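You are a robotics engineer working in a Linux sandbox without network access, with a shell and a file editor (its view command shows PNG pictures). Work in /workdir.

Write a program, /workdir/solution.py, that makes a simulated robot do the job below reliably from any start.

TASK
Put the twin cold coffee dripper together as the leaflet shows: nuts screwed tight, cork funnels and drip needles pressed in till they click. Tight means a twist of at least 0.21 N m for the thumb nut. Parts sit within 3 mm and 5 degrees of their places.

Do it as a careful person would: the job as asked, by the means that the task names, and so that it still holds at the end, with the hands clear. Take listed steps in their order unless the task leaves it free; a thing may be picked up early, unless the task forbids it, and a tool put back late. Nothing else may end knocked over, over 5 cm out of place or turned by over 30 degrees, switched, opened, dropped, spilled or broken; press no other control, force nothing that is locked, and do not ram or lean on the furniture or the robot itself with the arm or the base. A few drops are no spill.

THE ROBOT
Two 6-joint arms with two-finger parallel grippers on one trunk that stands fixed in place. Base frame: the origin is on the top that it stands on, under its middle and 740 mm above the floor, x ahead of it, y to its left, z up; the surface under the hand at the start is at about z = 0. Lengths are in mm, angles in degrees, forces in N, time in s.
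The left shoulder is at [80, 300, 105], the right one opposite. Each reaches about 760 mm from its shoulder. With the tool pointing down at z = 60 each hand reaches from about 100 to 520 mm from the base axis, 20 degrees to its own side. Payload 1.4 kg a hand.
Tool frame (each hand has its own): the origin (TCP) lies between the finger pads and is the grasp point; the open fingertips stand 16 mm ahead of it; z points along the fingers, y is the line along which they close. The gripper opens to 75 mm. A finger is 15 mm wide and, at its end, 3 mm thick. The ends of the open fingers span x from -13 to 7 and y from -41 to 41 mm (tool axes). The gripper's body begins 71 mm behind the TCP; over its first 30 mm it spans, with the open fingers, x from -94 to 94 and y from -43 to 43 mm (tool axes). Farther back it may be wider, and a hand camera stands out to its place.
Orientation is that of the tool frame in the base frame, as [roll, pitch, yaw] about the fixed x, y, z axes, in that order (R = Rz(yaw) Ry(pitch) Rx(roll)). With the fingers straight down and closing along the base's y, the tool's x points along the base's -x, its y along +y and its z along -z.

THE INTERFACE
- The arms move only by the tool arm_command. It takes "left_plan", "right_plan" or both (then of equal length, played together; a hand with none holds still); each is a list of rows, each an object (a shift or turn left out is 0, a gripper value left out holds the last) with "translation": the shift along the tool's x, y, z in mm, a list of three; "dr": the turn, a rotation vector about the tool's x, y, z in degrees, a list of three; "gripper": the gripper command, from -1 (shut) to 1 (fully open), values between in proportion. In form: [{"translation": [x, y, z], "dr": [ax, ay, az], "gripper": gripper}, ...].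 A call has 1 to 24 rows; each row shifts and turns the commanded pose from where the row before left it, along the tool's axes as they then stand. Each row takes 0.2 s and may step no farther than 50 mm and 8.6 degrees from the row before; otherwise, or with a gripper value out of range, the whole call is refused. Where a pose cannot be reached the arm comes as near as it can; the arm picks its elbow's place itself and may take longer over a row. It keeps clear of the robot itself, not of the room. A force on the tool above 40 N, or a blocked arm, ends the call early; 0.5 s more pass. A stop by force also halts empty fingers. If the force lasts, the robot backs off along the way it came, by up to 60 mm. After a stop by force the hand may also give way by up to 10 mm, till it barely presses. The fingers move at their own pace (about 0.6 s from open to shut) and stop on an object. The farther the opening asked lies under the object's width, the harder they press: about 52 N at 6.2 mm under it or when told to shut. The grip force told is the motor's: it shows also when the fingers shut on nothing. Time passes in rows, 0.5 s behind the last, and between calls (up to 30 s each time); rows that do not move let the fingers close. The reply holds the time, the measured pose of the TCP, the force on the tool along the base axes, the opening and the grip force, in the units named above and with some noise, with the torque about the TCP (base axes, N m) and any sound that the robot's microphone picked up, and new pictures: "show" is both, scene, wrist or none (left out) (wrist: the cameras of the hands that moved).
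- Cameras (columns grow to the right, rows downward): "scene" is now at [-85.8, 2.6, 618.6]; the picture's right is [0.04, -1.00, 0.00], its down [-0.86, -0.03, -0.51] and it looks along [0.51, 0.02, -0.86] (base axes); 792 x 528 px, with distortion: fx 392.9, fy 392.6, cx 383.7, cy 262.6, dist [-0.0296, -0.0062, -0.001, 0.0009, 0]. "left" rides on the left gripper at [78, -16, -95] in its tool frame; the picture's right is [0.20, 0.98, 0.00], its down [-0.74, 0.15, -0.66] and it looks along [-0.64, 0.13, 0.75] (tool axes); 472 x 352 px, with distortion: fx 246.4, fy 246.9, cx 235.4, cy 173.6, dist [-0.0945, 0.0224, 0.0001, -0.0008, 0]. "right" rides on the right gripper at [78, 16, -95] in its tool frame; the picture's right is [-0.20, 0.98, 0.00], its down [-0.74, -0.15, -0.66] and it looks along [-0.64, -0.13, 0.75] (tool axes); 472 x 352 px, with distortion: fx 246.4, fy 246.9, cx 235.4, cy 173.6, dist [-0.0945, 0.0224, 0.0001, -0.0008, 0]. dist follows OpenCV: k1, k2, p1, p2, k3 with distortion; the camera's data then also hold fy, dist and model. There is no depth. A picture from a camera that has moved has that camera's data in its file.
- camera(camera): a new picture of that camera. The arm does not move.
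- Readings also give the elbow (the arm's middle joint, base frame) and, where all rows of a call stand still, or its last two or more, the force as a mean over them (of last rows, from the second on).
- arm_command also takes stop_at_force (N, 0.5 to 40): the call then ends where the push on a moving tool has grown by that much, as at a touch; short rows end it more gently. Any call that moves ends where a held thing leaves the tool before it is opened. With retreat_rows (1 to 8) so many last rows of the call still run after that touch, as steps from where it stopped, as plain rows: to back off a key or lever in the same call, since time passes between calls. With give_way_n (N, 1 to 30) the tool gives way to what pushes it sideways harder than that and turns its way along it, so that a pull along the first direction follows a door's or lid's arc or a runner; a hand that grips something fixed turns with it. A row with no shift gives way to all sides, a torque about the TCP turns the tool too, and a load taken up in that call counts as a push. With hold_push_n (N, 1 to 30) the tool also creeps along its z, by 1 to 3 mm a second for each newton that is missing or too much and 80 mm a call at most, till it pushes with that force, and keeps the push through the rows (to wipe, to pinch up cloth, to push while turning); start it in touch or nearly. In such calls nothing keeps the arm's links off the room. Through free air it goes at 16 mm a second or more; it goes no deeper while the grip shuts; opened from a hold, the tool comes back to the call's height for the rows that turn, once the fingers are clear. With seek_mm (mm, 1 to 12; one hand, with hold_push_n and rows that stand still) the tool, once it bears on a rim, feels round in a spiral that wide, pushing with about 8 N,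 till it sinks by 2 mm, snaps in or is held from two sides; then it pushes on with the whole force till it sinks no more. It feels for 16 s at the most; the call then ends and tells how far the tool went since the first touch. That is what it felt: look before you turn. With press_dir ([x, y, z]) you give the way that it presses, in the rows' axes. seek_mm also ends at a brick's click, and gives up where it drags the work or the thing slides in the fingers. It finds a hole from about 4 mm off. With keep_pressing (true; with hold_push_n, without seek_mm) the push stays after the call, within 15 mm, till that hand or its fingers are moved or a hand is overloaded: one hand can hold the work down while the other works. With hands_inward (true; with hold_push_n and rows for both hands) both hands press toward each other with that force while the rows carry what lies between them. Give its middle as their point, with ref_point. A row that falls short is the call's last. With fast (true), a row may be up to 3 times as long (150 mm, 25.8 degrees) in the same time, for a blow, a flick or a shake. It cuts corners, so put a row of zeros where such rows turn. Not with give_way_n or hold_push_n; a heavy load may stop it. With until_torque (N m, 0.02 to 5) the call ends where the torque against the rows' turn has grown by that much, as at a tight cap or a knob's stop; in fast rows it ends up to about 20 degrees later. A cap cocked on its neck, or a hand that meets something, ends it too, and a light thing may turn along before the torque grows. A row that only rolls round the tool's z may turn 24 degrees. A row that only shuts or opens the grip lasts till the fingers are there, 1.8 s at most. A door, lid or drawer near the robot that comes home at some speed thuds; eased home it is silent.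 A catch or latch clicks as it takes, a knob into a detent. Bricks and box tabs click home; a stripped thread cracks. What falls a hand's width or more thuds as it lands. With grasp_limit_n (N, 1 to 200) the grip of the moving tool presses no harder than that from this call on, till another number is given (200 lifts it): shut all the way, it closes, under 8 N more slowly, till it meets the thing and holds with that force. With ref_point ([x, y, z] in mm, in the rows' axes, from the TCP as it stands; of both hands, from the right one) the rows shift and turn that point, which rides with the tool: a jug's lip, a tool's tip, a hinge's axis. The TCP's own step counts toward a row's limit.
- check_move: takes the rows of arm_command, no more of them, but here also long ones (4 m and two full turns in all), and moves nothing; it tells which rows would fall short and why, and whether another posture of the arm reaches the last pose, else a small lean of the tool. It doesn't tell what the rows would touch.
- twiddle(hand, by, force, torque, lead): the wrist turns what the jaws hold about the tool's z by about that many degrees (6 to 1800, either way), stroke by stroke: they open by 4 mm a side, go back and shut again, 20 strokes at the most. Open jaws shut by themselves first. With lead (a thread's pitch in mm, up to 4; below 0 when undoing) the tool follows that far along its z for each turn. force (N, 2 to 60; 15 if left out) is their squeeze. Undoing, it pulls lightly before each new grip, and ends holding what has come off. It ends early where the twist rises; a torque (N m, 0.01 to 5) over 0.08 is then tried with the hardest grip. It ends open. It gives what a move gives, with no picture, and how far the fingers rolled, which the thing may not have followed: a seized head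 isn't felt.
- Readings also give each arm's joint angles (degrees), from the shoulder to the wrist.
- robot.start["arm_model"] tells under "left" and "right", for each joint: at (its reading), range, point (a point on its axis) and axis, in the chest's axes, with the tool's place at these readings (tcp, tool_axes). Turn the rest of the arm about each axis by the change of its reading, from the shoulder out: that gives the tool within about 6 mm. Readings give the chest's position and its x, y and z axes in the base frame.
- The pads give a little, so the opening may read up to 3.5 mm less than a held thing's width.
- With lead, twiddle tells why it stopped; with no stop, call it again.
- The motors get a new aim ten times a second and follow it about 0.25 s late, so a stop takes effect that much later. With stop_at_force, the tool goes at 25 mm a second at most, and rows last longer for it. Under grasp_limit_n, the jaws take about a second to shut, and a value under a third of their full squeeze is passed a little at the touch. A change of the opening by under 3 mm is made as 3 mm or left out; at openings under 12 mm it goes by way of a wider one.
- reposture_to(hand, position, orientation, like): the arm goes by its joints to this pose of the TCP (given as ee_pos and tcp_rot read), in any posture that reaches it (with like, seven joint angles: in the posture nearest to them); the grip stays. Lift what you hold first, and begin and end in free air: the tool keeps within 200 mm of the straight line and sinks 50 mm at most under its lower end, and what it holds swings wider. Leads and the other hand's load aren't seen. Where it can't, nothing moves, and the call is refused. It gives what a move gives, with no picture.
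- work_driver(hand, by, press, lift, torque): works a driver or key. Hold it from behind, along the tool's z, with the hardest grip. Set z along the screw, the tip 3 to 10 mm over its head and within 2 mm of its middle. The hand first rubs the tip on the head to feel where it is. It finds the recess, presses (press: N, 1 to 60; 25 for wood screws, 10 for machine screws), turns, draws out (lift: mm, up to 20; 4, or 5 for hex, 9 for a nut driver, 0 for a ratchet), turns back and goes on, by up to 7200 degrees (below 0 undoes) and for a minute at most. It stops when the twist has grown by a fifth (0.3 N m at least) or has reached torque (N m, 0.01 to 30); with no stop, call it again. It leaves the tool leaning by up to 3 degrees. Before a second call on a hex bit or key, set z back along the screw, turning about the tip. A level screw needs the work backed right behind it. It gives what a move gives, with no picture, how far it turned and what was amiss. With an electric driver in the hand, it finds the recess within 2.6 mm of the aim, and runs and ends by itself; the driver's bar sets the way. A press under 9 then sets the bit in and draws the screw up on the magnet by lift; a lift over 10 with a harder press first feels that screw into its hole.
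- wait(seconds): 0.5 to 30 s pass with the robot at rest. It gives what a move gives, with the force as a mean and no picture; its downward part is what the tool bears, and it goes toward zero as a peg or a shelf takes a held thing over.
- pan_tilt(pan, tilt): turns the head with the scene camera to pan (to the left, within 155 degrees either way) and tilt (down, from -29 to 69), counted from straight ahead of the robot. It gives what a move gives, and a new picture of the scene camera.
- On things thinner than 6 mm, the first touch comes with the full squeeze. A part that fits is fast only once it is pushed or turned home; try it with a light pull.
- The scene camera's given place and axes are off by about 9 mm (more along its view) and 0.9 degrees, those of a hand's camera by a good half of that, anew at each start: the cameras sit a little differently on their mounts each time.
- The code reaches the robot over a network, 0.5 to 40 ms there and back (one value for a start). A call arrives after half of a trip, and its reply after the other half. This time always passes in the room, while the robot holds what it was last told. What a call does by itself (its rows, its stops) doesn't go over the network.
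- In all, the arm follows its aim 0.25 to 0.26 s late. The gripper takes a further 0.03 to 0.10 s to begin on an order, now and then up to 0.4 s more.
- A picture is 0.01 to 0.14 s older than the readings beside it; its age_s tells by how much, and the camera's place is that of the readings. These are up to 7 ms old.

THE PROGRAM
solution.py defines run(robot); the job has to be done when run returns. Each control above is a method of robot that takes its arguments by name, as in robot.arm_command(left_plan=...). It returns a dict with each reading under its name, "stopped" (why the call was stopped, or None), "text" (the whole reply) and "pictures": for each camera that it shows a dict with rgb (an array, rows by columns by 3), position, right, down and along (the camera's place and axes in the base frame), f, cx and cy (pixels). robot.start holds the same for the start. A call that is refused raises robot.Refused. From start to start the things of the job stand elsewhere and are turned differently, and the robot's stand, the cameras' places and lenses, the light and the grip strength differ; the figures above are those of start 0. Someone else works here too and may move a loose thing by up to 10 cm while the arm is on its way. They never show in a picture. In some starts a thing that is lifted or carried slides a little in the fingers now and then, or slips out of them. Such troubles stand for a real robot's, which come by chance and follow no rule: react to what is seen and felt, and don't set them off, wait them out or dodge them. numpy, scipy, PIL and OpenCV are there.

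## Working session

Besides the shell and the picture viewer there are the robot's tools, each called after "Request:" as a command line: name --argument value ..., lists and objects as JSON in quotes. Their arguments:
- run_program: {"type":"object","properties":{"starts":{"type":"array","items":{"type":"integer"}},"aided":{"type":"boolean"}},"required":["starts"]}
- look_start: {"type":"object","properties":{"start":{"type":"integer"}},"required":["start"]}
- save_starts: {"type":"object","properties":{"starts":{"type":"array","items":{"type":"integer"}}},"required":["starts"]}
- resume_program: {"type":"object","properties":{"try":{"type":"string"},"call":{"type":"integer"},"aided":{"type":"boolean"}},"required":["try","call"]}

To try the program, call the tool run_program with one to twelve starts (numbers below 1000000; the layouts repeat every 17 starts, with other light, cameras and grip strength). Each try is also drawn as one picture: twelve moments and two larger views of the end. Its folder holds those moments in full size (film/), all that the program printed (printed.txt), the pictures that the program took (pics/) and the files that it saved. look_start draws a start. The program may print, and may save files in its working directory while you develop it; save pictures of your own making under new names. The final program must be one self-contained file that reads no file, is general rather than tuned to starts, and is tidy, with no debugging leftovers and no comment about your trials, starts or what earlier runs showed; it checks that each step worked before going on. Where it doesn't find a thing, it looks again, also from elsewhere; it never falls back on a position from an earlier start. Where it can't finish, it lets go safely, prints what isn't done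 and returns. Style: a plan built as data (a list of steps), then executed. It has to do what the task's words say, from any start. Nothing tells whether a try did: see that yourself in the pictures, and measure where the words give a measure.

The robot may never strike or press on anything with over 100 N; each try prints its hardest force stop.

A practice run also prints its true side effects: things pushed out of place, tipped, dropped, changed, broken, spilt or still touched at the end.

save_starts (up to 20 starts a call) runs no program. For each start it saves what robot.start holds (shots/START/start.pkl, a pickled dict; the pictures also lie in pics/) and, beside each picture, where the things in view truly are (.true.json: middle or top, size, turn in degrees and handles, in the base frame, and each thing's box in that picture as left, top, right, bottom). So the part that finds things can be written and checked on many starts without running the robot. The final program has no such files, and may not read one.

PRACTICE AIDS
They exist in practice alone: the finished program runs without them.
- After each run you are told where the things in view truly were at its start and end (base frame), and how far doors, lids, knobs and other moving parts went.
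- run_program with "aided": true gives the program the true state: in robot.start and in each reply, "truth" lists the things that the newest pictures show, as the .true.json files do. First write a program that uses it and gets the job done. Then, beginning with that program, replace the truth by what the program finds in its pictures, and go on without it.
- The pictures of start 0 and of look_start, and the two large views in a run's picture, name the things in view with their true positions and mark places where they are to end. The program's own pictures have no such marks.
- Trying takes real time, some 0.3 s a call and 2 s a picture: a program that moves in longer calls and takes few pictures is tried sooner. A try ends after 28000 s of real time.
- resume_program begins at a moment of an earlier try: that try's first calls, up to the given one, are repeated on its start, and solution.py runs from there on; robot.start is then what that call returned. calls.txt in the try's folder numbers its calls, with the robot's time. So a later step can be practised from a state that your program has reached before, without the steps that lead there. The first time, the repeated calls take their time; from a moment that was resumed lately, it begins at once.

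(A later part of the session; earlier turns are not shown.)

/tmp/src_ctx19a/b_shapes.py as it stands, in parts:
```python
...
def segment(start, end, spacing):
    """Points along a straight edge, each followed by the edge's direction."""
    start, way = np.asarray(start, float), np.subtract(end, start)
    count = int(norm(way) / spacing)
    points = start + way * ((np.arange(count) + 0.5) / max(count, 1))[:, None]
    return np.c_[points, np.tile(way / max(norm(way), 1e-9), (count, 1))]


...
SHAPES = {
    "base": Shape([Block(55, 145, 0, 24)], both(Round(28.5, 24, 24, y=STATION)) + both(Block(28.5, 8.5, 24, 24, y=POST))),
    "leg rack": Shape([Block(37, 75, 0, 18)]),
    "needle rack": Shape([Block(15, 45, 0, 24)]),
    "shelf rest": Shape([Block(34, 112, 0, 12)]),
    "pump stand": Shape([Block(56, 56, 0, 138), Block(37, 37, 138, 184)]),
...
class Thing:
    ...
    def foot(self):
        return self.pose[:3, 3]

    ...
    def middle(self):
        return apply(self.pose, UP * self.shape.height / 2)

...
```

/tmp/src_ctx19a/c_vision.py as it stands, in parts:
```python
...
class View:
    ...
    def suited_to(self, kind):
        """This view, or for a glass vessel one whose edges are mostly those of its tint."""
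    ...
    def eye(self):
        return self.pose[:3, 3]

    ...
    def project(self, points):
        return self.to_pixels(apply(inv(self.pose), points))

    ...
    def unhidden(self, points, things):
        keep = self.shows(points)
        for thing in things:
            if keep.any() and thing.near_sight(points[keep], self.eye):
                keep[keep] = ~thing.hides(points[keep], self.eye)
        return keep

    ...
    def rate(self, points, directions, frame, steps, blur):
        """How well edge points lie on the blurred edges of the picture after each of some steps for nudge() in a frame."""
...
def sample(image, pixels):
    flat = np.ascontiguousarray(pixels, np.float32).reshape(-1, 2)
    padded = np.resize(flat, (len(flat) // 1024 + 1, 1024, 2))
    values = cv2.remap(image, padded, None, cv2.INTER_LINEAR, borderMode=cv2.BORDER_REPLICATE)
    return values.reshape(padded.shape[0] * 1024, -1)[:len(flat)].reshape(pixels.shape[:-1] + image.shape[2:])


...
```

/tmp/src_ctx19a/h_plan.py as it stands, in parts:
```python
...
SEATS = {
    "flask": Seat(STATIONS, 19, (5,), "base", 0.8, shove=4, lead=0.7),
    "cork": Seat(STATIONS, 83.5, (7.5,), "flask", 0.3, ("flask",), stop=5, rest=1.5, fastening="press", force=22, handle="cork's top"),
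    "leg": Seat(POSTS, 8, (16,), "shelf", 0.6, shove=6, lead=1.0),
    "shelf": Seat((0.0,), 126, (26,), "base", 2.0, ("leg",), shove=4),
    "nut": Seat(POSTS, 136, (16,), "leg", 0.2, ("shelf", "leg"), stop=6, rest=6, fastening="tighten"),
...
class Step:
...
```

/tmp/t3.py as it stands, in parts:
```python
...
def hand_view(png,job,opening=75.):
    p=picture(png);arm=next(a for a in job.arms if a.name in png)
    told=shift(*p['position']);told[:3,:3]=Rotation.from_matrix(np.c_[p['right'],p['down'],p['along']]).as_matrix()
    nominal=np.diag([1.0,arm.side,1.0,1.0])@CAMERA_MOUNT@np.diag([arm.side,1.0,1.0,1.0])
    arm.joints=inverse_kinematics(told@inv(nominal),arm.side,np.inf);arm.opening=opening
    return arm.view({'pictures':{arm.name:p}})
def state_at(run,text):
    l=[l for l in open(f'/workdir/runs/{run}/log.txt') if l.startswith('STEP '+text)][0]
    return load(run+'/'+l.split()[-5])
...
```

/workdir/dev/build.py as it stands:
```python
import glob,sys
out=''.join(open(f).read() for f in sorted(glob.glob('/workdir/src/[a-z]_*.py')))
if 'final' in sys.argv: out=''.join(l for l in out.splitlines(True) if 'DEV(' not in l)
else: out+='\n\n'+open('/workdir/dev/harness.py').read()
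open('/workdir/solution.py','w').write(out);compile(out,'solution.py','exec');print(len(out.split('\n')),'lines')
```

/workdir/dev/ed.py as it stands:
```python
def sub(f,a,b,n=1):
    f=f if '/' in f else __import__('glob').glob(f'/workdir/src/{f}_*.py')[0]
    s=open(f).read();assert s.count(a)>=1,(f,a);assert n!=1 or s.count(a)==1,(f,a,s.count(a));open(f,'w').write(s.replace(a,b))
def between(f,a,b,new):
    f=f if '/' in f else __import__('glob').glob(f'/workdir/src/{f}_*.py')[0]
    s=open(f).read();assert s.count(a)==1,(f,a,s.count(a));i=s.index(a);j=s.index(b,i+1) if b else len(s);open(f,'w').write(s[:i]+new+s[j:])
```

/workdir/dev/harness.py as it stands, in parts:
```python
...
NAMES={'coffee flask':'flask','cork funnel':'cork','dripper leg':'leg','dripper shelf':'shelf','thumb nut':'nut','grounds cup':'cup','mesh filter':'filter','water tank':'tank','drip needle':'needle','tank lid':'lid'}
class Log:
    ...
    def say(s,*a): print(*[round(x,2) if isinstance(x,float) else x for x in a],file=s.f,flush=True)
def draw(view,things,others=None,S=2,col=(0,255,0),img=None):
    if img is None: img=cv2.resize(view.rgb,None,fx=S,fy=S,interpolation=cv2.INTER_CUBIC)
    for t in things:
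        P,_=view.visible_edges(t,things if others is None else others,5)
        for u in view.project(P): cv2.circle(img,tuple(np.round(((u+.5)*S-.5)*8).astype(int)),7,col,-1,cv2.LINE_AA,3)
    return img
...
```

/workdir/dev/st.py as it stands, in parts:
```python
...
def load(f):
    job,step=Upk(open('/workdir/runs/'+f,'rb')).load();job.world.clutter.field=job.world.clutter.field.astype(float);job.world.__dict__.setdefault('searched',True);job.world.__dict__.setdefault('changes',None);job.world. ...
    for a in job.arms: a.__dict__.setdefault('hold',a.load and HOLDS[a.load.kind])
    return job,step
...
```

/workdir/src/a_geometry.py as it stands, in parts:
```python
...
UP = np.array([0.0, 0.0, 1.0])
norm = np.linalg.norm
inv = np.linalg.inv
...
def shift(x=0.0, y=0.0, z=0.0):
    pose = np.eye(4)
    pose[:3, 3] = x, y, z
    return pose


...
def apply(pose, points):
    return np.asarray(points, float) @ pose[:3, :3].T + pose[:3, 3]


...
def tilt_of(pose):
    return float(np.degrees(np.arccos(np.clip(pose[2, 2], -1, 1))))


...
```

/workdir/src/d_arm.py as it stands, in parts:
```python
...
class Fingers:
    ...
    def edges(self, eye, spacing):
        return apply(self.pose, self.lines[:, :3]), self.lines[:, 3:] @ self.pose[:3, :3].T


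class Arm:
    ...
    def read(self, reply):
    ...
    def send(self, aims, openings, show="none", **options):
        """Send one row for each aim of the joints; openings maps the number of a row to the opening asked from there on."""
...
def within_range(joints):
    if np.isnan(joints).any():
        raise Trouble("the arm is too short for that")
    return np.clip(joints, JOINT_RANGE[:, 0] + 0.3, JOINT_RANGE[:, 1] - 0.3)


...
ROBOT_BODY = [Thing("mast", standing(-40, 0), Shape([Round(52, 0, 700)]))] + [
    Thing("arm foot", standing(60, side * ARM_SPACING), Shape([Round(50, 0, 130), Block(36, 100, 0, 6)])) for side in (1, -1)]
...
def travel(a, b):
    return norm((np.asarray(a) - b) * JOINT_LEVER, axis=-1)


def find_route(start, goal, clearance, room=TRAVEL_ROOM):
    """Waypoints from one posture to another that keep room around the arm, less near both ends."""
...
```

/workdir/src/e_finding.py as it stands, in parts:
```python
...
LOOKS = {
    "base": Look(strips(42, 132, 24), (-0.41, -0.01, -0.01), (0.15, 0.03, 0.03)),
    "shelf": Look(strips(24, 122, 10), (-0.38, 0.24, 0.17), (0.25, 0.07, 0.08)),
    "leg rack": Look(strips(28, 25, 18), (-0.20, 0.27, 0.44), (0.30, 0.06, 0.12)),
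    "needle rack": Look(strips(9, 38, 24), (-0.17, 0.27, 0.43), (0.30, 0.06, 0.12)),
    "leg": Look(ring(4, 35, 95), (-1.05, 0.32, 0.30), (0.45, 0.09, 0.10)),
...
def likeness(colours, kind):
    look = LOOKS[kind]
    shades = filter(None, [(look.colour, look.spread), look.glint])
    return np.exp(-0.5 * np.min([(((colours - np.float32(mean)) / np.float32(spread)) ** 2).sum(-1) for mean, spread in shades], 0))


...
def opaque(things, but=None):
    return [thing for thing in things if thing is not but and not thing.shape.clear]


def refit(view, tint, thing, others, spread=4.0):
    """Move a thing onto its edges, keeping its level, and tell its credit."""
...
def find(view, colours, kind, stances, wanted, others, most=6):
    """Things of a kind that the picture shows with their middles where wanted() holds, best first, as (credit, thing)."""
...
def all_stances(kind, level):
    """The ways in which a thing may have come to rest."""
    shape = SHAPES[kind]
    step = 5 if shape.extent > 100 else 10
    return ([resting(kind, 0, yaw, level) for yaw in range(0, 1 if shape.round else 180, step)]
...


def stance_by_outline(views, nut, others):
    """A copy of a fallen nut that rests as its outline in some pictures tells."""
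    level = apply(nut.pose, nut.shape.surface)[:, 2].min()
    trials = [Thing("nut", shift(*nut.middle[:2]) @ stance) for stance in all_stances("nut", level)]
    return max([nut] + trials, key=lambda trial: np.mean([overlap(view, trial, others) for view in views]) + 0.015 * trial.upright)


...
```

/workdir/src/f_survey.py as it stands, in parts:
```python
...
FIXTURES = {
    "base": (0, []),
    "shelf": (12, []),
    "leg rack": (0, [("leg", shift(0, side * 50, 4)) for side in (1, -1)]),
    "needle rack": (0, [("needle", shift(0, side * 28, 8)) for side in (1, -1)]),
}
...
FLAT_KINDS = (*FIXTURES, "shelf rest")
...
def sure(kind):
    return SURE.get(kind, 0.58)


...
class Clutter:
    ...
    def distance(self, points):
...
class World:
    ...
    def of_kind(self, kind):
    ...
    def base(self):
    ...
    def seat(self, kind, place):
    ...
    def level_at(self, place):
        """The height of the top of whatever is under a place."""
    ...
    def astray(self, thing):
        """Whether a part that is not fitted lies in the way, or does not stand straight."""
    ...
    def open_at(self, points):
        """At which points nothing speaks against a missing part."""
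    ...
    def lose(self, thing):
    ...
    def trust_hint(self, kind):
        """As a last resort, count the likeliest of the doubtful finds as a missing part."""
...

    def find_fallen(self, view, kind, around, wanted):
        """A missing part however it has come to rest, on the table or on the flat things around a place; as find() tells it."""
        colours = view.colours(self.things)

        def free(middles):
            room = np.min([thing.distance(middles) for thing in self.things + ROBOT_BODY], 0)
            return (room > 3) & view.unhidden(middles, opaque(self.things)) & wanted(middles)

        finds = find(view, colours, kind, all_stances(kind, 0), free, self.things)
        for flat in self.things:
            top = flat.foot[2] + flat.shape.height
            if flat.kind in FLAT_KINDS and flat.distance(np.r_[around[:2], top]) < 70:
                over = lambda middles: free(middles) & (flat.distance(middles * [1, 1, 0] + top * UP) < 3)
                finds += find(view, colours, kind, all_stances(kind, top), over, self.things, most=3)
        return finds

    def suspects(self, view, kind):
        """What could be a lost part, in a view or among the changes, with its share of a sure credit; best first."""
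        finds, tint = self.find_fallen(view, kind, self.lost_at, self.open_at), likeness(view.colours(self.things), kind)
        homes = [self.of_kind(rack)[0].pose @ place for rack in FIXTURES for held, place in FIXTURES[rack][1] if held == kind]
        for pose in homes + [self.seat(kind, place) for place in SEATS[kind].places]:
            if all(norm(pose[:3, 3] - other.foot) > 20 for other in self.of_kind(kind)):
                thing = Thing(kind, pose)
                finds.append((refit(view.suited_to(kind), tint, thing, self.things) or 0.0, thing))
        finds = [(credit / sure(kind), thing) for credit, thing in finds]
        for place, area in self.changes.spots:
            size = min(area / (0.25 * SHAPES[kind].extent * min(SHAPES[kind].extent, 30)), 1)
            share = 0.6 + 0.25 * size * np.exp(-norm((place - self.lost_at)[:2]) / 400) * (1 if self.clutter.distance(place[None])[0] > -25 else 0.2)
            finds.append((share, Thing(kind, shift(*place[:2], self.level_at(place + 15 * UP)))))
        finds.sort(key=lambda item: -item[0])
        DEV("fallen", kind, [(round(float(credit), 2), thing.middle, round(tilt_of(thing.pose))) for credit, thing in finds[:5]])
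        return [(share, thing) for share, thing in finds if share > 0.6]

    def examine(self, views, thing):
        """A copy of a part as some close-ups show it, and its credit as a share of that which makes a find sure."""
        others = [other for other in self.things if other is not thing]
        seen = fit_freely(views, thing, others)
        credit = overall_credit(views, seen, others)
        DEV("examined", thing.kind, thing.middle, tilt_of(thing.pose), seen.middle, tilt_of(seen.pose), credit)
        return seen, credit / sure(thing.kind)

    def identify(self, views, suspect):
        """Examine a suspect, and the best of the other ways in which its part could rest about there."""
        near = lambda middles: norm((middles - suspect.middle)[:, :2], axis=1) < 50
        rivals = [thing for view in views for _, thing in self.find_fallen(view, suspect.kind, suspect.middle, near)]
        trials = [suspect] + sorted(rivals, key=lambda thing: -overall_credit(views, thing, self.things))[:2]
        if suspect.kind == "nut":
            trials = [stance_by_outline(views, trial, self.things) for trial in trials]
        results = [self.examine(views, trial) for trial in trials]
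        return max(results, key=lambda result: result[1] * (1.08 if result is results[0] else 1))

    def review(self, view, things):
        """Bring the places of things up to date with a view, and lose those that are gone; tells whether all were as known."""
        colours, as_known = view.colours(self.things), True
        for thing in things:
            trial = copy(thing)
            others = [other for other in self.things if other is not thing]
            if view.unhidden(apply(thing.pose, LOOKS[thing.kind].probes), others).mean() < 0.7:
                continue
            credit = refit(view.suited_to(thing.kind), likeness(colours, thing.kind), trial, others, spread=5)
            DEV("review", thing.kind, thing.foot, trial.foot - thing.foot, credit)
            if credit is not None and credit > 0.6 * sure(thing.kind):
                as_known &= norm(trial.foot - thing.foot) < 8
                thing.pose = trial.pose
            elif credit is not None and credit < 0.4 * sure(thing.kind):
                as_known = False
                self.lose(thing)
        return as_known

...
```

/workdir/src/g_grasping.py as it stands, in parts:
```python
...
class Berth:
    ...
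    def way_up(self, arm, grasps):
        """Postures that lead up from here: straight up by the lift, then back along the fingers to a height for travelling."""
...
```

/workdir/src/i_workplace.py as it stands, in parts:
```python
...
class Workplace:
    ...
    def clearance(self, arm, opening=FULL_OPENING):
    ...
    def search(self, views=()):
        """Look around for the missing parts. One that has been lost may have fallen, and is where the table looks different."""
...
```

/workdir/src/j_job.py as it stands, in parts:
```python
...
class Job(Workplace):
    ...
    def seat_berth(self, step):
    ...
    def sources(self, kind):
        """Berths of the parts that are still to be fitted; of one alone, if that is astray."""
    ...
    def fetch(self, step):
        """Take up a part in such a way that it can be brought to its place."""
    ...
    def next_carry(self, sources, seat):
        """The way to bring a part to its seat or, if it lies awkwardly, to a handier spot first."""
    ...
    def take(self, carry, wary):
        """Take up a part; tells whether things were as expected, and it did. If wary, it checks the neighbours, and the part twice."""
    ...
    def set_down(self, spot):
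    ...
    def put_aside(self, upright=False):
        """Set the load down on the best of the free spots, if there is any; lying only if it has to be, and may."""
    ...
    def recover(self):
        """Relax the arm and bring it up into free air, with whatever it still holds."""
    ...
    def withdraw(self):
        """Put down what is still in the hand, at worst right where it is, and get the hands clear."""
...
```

View /tmp/m.png

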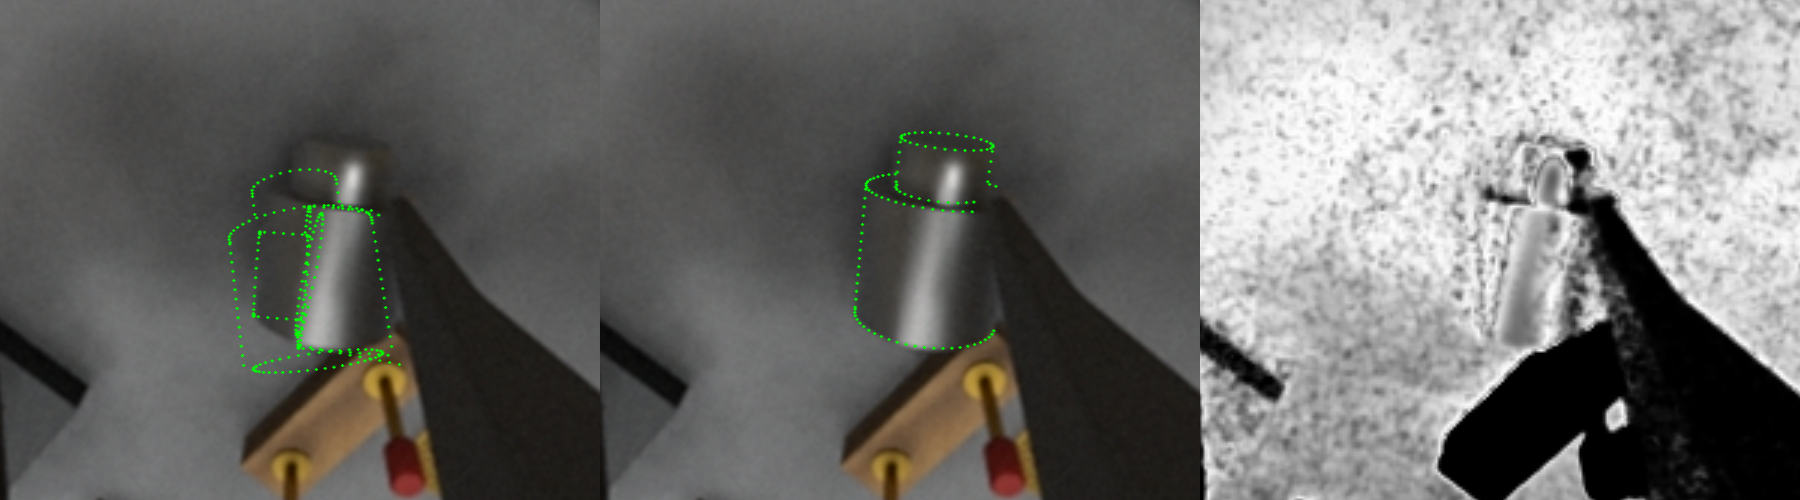

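```bash
cd /workdir; export OMP_NUM_THREADS=1 OPENBLAS_NUM_THREADS=1; sed -n 1,100p src/b_shapes.py | sed -n 8,100p; sed -n 125,180p src/b_shapes.py
```

```text
    """An upright cylinder or tube; a ring where bottom and top are equal."""
    radius: float
    bottom: float
    top: float
    bore: float = 0.0
    y: float = 0.0

    def lines(self, eye, spacing):
        thin = self.bore and self.radius - self.bore < spacing  # the rim shows as one edge
        lines = []
        for radius, z in {(self.radius, self.bottom), (0 if thin else self.radius, self.top), (self.bore, self.top)}:
            if radius:
                a = np.linspace(0, 2 * np.pi, max(10, int(2 * np.pi * radius / spacing)), endpoint=False)
                lines.append(np.c_[radius * np.cos(a), self.y + radius * np.sin(a), 0 * a + z, -np.sin(a), np.cos(a), 0 * a])
        towards = np.arctan2(eye[1] - self.y, eye[0])
        half = np.arccos(min(1.0, self.radius / max(1e-6, np.hypot(eye[0], eye[1] - self.y))))
        for a in (towards - half, towards + half):
            x, y = self.radius * np.cos(a), self.y + self.radius * np.sin(a)
            lines.append(segment((x, y, self.bottom), (x, y, self.top), spacing))
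        return lines

    def crossing(self, start, way, inset):
        """Where along start + t * way a ray is within the outline seen from above."""
        flat = start[:, :2] - [0, self.y]
        a, b = (way[:, :2] ** 2).sum(1), (flat * way[:, :2]).sum(1)
        root = np.sqrt(np.maximum(b * b - a * ((flat ** 2).sum(1) - (self.radius - inset) ** 2), 0))
        return (-b - root) / a, (-b + root) / a

    def side_distance(self, points):
        radial = np.hypot(points[..., 0], points[..., 1] - self.y)
        return np.maximum(radial - self.radius, self.bore - radial) if self.bore else radial - self.radius


@dataclass(frozen=True)
class Block:
    """A box given by its half lengths; a rectangle where bottom and top are equal."""
    half_x: float
    half_y: float
    bottom: float
    top: float
    y: float = 0.0

    def lines(self, eye, spacing):
        corners = [(i * self.half_x, self.y + j * self.half_y) for i, j in ((1, 1), (-1, 1), (-1, -1), (1, -1))]
        lines = []
        for a, b in zip(corners, corners[1:] + corners[:1]):
            lines += [segment((*a, z), (*b, z), spacing) for z in {self.bottom, self.top}]
            lines.append(segment((*a, self.bottom), (*a, self.top), spacing))
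        return lines

    def crossing(self, start, way, inset):
        flat, half = start[:, :2] - [0, self.y], np.array([self.half_x, self.half_y]) - inset
        a, b = (-half - flat) / way[:, :2], (half - flat) / way[:, :2]
        return np.minimum(a, b).max(1), np.maximum(a, b).min(1)

    def side_distance(self, points):
        return corner_distance(np.abs(points[..., 0]) - self.half_x, np.abs(points[..., 1] - self.y) - self.half_y)


def segment(start, end, spacing):
    """Points along a straight edge, each followed by the edge's direction."""
    start, way = np.asarray(start, float), np.subtract(end, start)
    count = int(norm(way) / spacing)
    points = start + way * ((np.arange(count) + 0.5) / max(count, 1))[:, None]
    return np.c_[points, np.tile(way / max(norm(way), 1e-9), (count, 1))]


def corner_distance(a, b):
    return np.hypot(np.maximum(a, 0), np.maximum(b, 0)) + np.minimum(np.maximum(a, b), 0)


def both(shape):
    return [shape, replace(shape, y=-shape.y)]


class Shape:
    """Solids, and marks that only show as edges, also through a clear wall; surface points outline it for keeping clear."""

    def __init__(self, solids, marks=(), clear=False):
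        self.solids, self.marks, self.clear = solids, marks, clear
        self.height = max(solid.top for solid in solids)
        eyes = [np.array([x, y, 0.0]) for x, y in ((1e4, 0), (0, 1e4))]
        points = np.vstack([line[:, :3] for solid in solids for eye in eyes for line in solid.lines(eye, 12)])
        self.surface = points[np.unique(np.round(points / 8), axis=0, return_index=True)[1]]
        self.round = all(isinstance(solid, Round) for solid in solids)
        self.extent = norm(points, axis=1).max() + 12


STATION, POST = 50.0, 115.0  # distances of a flask and of a leg from the middle of the base
SHAPES = {
    "base": Shape([Block(55, 145, 0, 24)], both(Round(28.5, 24, 24, y=STATION)) + both(Block(28.5, 8.5, 24, 24, y=POST))),
    "leg rack": Shape([Block(37, 75, 0, 18)]),
    "needle rack": Shape([Block(15, 45, 0, 24)]),

    @property
    def foot(self):
        return self.pose[:3, 3]

    @property
    def middle(self):
        return apply(self.pose, UP * self.shape.height / 2)

    @property
    def upright(self):
        return tilt_of(self.pose) < 30

    @property
    def directed(self):
        """Whether it shows how the thing is turned on the table."""
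        return not (self.shape.round and self.upright)

    def close_up(self, pose=None):
        """A copy, in another pose if one is given, with the edges that show from nearby."""
        return Thing(self.kind, self.pose if pose is None else pose, CLOSE_UP_SHAPES.get(self.kind))

    def edges(self, eye, spacing):
        """Points on the edges that show from the eye, and the directions of the edges there."""
        local_eye = apply(inv(self.pose), eye)
        marks = [line for mark in self.shape.marks for line in mark.lines(local_eye, spacing)]
        lines = np.vstack(marks + [line for solid in self.shape.solids for line in solid.lines(local_eye, spacing)])
        points, directions = apply(self.pose, lines[:, :3]), lines[:, 3:] @ self.pose[:3, :3].T
        shown = ~self.hides(points, eye)
        shown[:sum(map(len, marks))] |= self.shape.clear
        return points[shown], directions[shown]

    def near_sight(self, points, eye):
        """A quick test of whether the thing could stand between the eye and any of the points."""
        way = points - eye
        share = np.clip(way @ (self.foot - eye) / (way * way).sum(1), 0, 1)
        return norm(eye + way * share[:, None] - self.foot, axis=1).min() < self.shape.extent

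    def hides(self, points, eye, inset=0.3):
        start = apply(inv(self.pose), points)
        way = apply(inv(self.pose), eye) - start
        way[np.abs(way) < 1e-9] = 1e-9
        hidden = np.zeros(len(points), bool)
        for solid in self.shape.solids:
            a, b = (solid.bottom + inset - start[:, 2]) / way[:, 2], (solid.top - inset - start[:, 2]) / way[:, 2]
            enter, leave = solid.crossing(start, way, inset)
            hidden |= np.maximum(np.maximum(np.minimum(a, b), enter), 0) < np.minimum(np.minimum(np.maximum(a, b), leave), 1)
        return hidden

    def near(self, points, reach):
        return np.abs(points - self.foot).max(-1) < self.shape.extent + reach

    def distance(self, points):
        local = apply(inv(self.pose), points)
        height = local[..., 2]
        return np.min([corner_distance(s.side_distance(local), np.maximum(s.bottom - height, height - s.top)) for s in self.shape.solids], 0)
```

```bash
cd /workdir; export OMP_NUM_THREADS=1 OPENBLAS_NUM_THREADS=1; python3 - <<'EOF'
exec(open('/workdir/dev/ed.py').read())
sub('e','''def stance_by_outline(''','''def sheen(cup, eye):
    """Lines along the side of a cup that faces the eye. It mirrors the table and so has faint edges, but streaks of light run that way."""
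    body, (x, y, _) = cup.shape.solids[0], apply(inv(cup.pose), eye)
    rim = [body.radius * np.array([np.cos(a), np.sin(a)]) for a in np.arctan2(y, x) + np.radians([-40, -13, 13, 40])]
    lines = np.vstack([segment((*point, body.bottom + 2), (*point, body.top - 2), 6) for point in rim])
    return apply(cup.pose, lines[:, :3]), lines[:, 3:] @ cup.pose[:3, :3].T


def likeliest_stances(views, kind, place, levels, others, most=3):
    """A part about a place, in those of its ways to rest on some levels that match several pictures best at once."""
    steps = np.pad(np.mgrid[-39:40:3.0, -39:40:3.0].reshape(2, -1).T, [(0, 0), (0, 4)])
    tints = [likeness(view.colours(others), kind) for view in views]
    views, found = [view.suited_to(kind) for view in views], []
    for stance in (stance for level in levels for stance in all_stances(kind, level)):
        thing, scores = Thing(kind, shift(*place[:2]) @ stance), 0.0
        for view, tint in zip(views, tints):
            colour = sample(tint, view.project(apply(thing.pose, LOOKS[kind].probes) + steps[:, None, :3])).mean(1)
            lines = [view.edges(thing, 5)] + ([sheen(thing, view.eye)] if kind == "cup" and abs(stance[Z, Z]) < 0.9 else [])
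            points, directions = map(np.vstack, zip(*lines))
            scores += view.rate(points, directions, np.eye(4), steps, 1.2) * np.sqrt(colour / len(points))
        found.append((scores.max(), Thing(kind, shift(*steps[scores.argmax(), :3]) @ thing.pose)))
    best = []
    for score, thing in sorted(found, key=lambda item: -item[0]):
        if len(best) < most and all(norm(thing.middle - other.middle) + 40 * norm((thing.pose - other.pose)[:3, Z]) > 18 for other in best):
            DEV("stance", score, thing.middle, thing.pose[:3, Z])
            best.append(thing)
    return best


def stance_by_outline(''')
between('f','    def find_fallen(self','    def suspects(','''    def flats_around(self, place, reach):
        """The things near a place that a part could come to rest on, each with the height of its top."""
        flats = [(thing, thing.foot[2] + thing.shape.height) for thing in self.things if thing.kind in FLAT_KINDS]
        return [(flat, top) for flat, top in flats if flat.distance(np.r_[place[:2], top]) < reach]

    def find_fallen(self, view, kind):
        """What in a view could be a lost part, wherever and however it has come to rest; as find() tells it."""
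        colours = view.colours(self.things)

        def free(middles):
            room = np.min([thing.distance(middles) for thing in self.things + ROBOT_BODY], 0)
            return (room > 3) & view.unhidden(middles, opaque(self.things)) & self.open_at(middles)

        finds = find(view, colours, kind, all_stances(kind, 0), free, self.things)
        for flat, top in self.flats_around(self.lost_at, 70):
            over = lambda middles: free(middles) & (flat.distance(middles * [1, 1, 0] + top * UP) < 3)
            finds += find(view, colours, kind, all_stances(kind, top), over, self.things, most=3)
        homes = [self.of_kind(rack)[0].pose @ place for rack in FIXTURES for held, place in FIXTURES[rack][1] if held == kind]
        for pose in homes + [self.seat(kind, place) for place in SEATS[kind].places]:
            if all(norm(pose[:3, 3] - other.foot) > 20 for other in self.of_kind(kind)):
                thing = Thing(kind, pose)
                finds.append((refit(view.suited_to(kind), likeness(colours, kind), thing, self.things) or 0.0, thing))
        return finds

''')
between('f','    def suspects(','    def examine(','''    def suspects(self, view, kind):
        """What could be a lost part, in a view or among the changes, with its share of a sure credit; best first."""
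        def nearness(place, reach):
            return np.exp(-(norm((place - self.lost_at)[:2]) / reach) ** 2)

        finds = [(credit / sure(kind) * nearness(thing.middle, 600), thing) for credit, thing in self.find_fallen(view, kind)]
        for place, area in self.changes.spots:
            size = min(area / (7 * SHAPES[kind].extent), 1) * (1 if self.clutter.distance(place[None])[0] > -25 else 0.2)
            finds.append((0.6 + 0.25 * size * nearness(place, 400), Thing(kind, shift(*place[:2], self.level_at(place + 15 * UP)))))
        finds.sort(key=lambda item: -item[0])
        DEV("fallen", kind, [(round(float(credit), 2), thing.middle, round(tilt_of(thing.pose))) for credit, thing in finds[:5]])
        return [(share, thing) for share, thing in finds if share > 0.6]

''')
between('f','        near = lambda middles: norm((middles - suspect','        if suspect.kind == "nut"','''        levels = {0} | {round(top) for _, top in self.flats_around(suspect.middle, 30) if top < suspect.middle[2] + 30}
        trials = [suspect] + likeliest_stances(views, suspect.kind, suspect.middle, levels, self.things)
''')
EOF
python3 dev/build.py; cat > /tmp/t8.py <<'EOF'
import sys;sys.argv.append('x')
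exec(open('/tmp/t3.py').read())
def DEV(tag,*a):
    if tag in('examined','stance'): print('  ',tag,*a)
CASES=(('067_start95','066_start95',(382,-276),(287,-255),[['400_right'],['400_right','415_right']]),('067_start98','066_start98',(421,526),(449,557),[['353_left','357_left'],['354_left','364_left'],['359_left','364_left']]))
ims=[]
for run,src,near,true,sets in CASES:
    job,step=state_at(run,'fit the left cup');w=job.world
    cup=min(w.of_kind('cup'),key=lambda t:norm(t.foot[:2]-near));w.lose(cup)
    y0={'95':20,'98':270}[run[-2:]];tp=apply(w.base.pose,np.array([true[0]-370,true[1]-y0,0.]))
    for pics in sets:
        V=[hand_view(f'/workdir/runs/{src}/pics/{p}.png',job) for p in pics]
        print(pics,tp);t=time.time();seen,cr=w.identify(V,Thing('cup',shift(*tp+[14,-17,0])));print(seen.middle-tp,tilt_of(seen.pose),seen.pose[:3,2],cr,time.time()-t)
        for v in (V*2)[:2]:
            c=((v.project(seen.middle))*2).astype(int);c=np.clip(c,[120,120],[944-120,704-120]);ims.append(draw(v,[seen],w.things,2)[c[1]-120:c[1]+120,c[0]-120:c[0]+120,::-1])
cv2.imwrite('/tmp/m.png',np.vstack([np.hstack(ims[::2]),np.hstack(ims[1::2])]))
EOF
python3 /tmp/t8.py
```

```text
2792 lines
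['400_right'] [ 293.09 -245.38   -0.  ]
   stance 2.576498737484443 [ 301.09 -241.38   27.  ] [-0.5   0.87  0.  ]
   stance 2.538692725757606 [ 292.09 -232.38   31.79] [ 0.64 -0.53  0.56]
   stance 2.3055978828561576 [ 268.09 -259.38   27.  ] [-0.77 -0.64  0.  ]
   examined cup [ 307.09 -262.38   34.  ] 0.0 [ 306.86 -256.45   32.55] 6.142053490468609 0.17109949332871266
   examined cup [ 301.09 -241.38   27.  ] 90.0 [ 298.88 -239.3    26.65] 83.66503977298655 0.20944691808531987
   examined cup [ 292.09 -232.38   31.79] 56.0 [ 297.76 -235.06   27.14] 67.37122026274359 0.22377355194021295
   examined cup [ 268.09 -259.38   27.  ] 90.0 [ 263.59 -249.75   27.7 ] 82.80001951179126 0.0
[ 4.66 10.32 27.14] 67.37122026274359 [-0.41  0.83  0.38] 0.486464243348289 2.740122079849243
['400_right', '415_right'] [ 293.09 -245.38   -0.  ]
   stance 4.659864190572062 [ 301.09 -241.38   27.  ] [-0.5   0.87  0.  ]
   stance 3.889777730803809 [ 310.09 -244.38   31.79] [0.   0.83 0.56]
   stance 3.8234054689631867 [ 301.09 -235.38   31.79] [ 0.53 -0.64  0.56]
   examined cup [ 307.09 -262.38   34.  ] 0.0 [ 305.6  -250.39   30.28] 8.153624682282402 0.14711730699919576
   examined cup [ 301.09 -241.38   27.  ] 90.0 [ 301.03 -240.87   26.75] 87.82658458574997 0.1916203865023169
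   examined cup [ 310.09 -244.38   31.79] 56.0 [ 308.17 -244.08   30.36] 55.999999966564715 0.14315125962401515
   examined cup [ 301.09 -235.38   31.79] 56.0 [ 298.26 -235.13   23.97] 72.37003920436266 0.20985620472407657
[ 5.16 10.25 23.97] 72.37003920436266 [ 0.63 -0.72  0.3 ] 0.45620914070451424 4.615858316421509
['353_left', '357_left'] [440.12 564.23   0.  ]
   stance 6.8705067624735 [439.12 565.23  27.  ] [0.77 0.64 0.  ]
   stance 5.778951370051155 [451.12 580.23  27.  ] [-0.64 -0.77  0.  ]
   stance 4.845935714243564 [442.12 577.23  27.  ] [-0.87 -0.5   0.  ]
   examined cup [454.12 547.23  34.  ] 0.0 [449.96 552.91  21.85] 5.224747725820986 0.06809524672233354
   examined cup [439.12 565.23  27.  ] 90.0 [437.83 566.19  27.64] 89.99999611451902 0.4147659314892326
   examined cup [451.12 580.23  27.  ] 90.0 [437.89 566.27  27.63] 89.99999610630326 0.4157724890052801
   examined cup [442.12 577.23  27.  ] 90.0 [437.85 566.22  27.63] 89.99999593184182 0.41069749470616934
[-2.23  2.04 27.63] 89.99999610630326 [0.69 0.72 0.  ] 0.9038532369680001 5.013657331466675
['354_left', '364_left'] [440.12 564.23   0.  ]
   stance 5.155599040462182 [436.12 565.23  27.  ] [0.64 0.77 0.  ]
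   stance 4.7818652051116946 [433.12 577.23  31.79] [-0.78 -0.28  0.56]
   stance 4.716251934047804 [448.12 577.23  27.  ] [-0.64 -0.77  0.  ]
   examined cup [454.12 547.23  34.  ] 0.0 [476.19 562.9   45.82] 12.52592613918097 0.0965992838254859
   examined cup [436.12 565.23  27.  ] 90.0 [448.21 579.07  27.7 ] 89.99999898613626 0.21934889966750068
   examined cup [433.12 577.23  31.79] 56.0 [446.36 583.43  17.15] 46.47958074275513 0.13550956119278712
   examined cup [448.12 577.23  27.  ] 90.0 [436.95 563.71  24.69] 92.67132271604252 0.2900406084833106
[-3.17 -0.52 24.69] 92.67132271604252 [ 0.7   0.71 -0.05] 0.6305230619202404 4.684929370880127
['359_left', '364_left'] [440.12 564.23   0.  ]
   stance 5.2504558802730426 [436.12 565.23  27.  ] [0.64 0.77 0.  ]
   stance 4.265830957093281 [454.12 574.23  27.  ] [-0.77 -0.64  0.  ]
   stance 3.7227926030142746 [448.12 565.23  31.79] [-0.41 -0.72  0.56]
   examined cup [454.12 547.23  34.  ] 0.0 [441.69 547.71   1.48] 14.339271852229192 0.10638350528404529
   examined cup [436.12 565.23  27.  ] 90.0 [436.79 565.45  27.8 ] 89.9999995111204 0.38446647972396575
   examined cup [454.12 574.23  27.  ] 90.0 [436.87 565.35  27.86] 89.9999991569432 0.38755278696338946
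   examined cup [448.12 565.23  31.79] 56.0 [450.38 561.68  31.51] 68.2568385571525 0.11562256283481306
[-3.25  1.12 27.86] 89.9999991569432 [0.7  0.72 0.  ] 0.842506058616064 5.475796699523926
```

View /tmp/m.png

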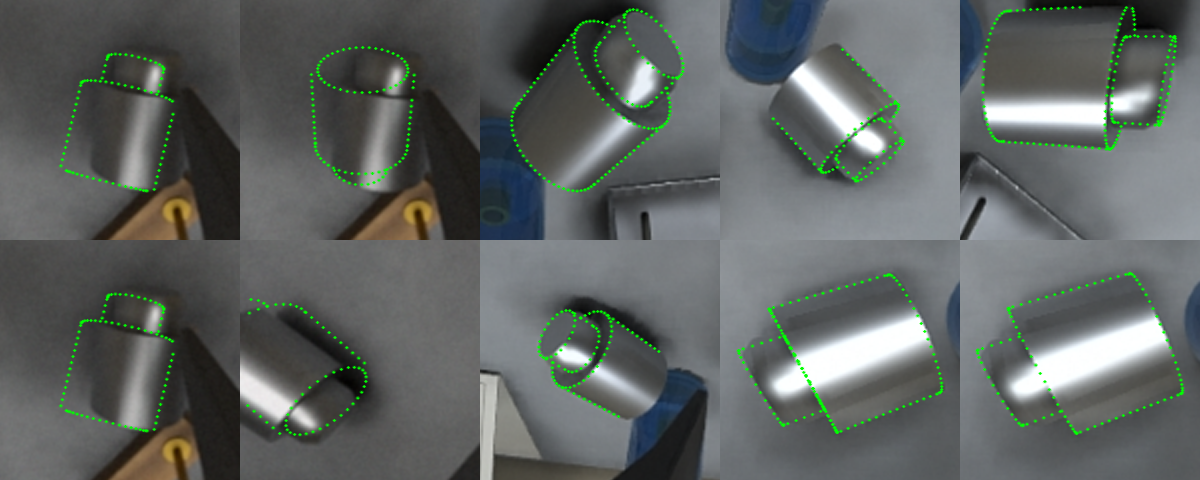

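```bash
cd /workdir; export OMP_NUM_THREADS=1 OPENBLAS_NUM_THREADS=1; python3 - <<'EOF'
exec(open('/workdir/dev/ed.py').read())
between('e','    best = []\n    for score, thing in sorted(found','def stance_by_outline(','''    found.sort(key=lambda item: -item[0])
    best = []
    for score, thing in found:
        if len(best) < most and all(norm(thing.middle - other.middle) + 40 * norm((thing.pose - other.pose)[:3, Z]) > 18 for _, other in best):
            DEV("stance", score, thing.middle, thing.pose[:3, Z])
            best.append((score / max(found[0][0], 1e-3), thing))
    return best


''')
sub('e','''in those of its ways to rest on some levels that match several pictures best at once."""''','''in those of its ways to rest on some levels that match several pictures best; as (share of the best match, thing)."""''')
between('f','        trials = [suspect] + likeliest','    def review(','''        results = []
        for trust, trial in [(1.05, suspect)] + likeliest_stances(views, suspect.kind, suspect.middle, levels, self.things):
            seen, credit = self.examine(views, stance_by_outline(views, trial, self.things) if trial.kind == "nut" else trial)
            results.append((trust * credit, seen, credit))
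        return max(results, key=lambda result: result[0])[1:]

''')
EOF
python3 dev/build.py; python3 /tmp/t8.py | grep -v "^  "
cat > dev/exp_drop.py <<'EOF'
w=job.world
def drop(kind):
    step=Step('fit',kind,SEATS[kind].places[int(dice.integers(len(SEATS[kind].places)))]);job.fetch(step)
    arm=job.arm;berth=job.seat_berth(step);merit,grasp=berth.best(arm,inv(arm.grip));goal=berth.way_up(arm,grasp)[-1]
    route=find_route(arm.aim,within_range(goal),job.clearance(arm,0));arm.bias=np.zeros(6)
    a,b=arm.aim,route[0];f=dice.uniform(0.05,0.6);n=max(int(travel(a,b)*f/30),4);aims=list(np.linspace(a,a+f*(b-a),n+1)[1:])
    arm.send(aims,{n-2:min(arm.opening+5,75)});arm.send([arm.aim]*3,{0:0});LOG.say('NOTE dropped',kind,arm.load.foot,arm.reply.get('heard'))
    spot=arm.load.middle.copy();others=[t for t in w.of_kind(kind) if t is not arm.load];job.recover();return step,others
for group in conf['groups']:
  kind=group[int(dice.integers(len(group)))]
  try:
    step,others=drop(kind);done=False
    for attempt in range(8):
      try:
        DEV('step',job,step)
        if not w.searched or len(w.of_kind(kind))<=len(others): job.search()
        if len(w.of_kind(kind))<=len(others): w.trust_hint(kind)
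        src=[b for b in job.sources(kind) if b.close[0] not in others];seat=job.seat_berth(step)
        if not src: LOG.say('NOTE not found');break
        th=src[0].close[0];LOG.say('NOTE found',kind,th.middle,tilt_of(th.pose),[(t['centre'],t['tilt']) for t in LOG.truth if NAMES.get(t['name'])==kind])
        if not w.astray(th): done=True;break
        c=job.next_carry(src,seat)
        if job.take(c,True):
            if c.target is seat: job.put_aside()
            else: job.set_down(c.target)
      except Trouble as e:
        LOG.say('TROUBLE',e);job.recover()
        if job.arm.load: job.put_aside()
    LOG.say('NOTE result',kind,done,[(t['centre'],t['tilt']) for t in LOG.truth if NAMES.get(t['name'])==kind])
    if not done: break
  except Exception as e:
    LOG.say('TROUBLE',traceback.format_exc()[-600:]);job.withdraw()
job.withdraw()
EOF
echo "{'exp':'exp_drop.py','groups':[['cup'],['flask','nut','nut'],['cup'],['lid','cork','filter','tank','flask']]}" > dev/conf.txt
```

```text
2793 lines
['400_right'] [ 293.09 -245.38   -0.  ]
[ 4.66 10.32 27.14] 67.37122026274359 [-0.41  0.83  0.38] 0.486464243348289 2.657987594604492
['400_right', '415_right'] [ 293.09 -245.38   -0.  ]
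[ 7.94  4.51 26.75] 87.82658458574997 [-0.47  0.88  0.04] 0.41656605761373233 4.86161470413208
['353_left', '357_left'] [440.12 564.23   0.  ]
[-2.29  1.95 27.64] 89.99999611451902 [0.69 0.72 0.  ] 0.9016650684548534 5.2091286182403564
['354_left', '364_left'] [440.12 564.23   0.  ]
[-3.17 -0.52 24.69] 92.67132271604252 [ 0.7   0.71 -0.05] 0.6305230619202404 4.767610549926758
['359_left', '364_left'] [440.12 564.23   0.  ]
[-3.33  1.21 27.8 ] 89.9999995111204 [0.7  0.72 0.  ] 0.8357966950520994 5.150120973587036
```

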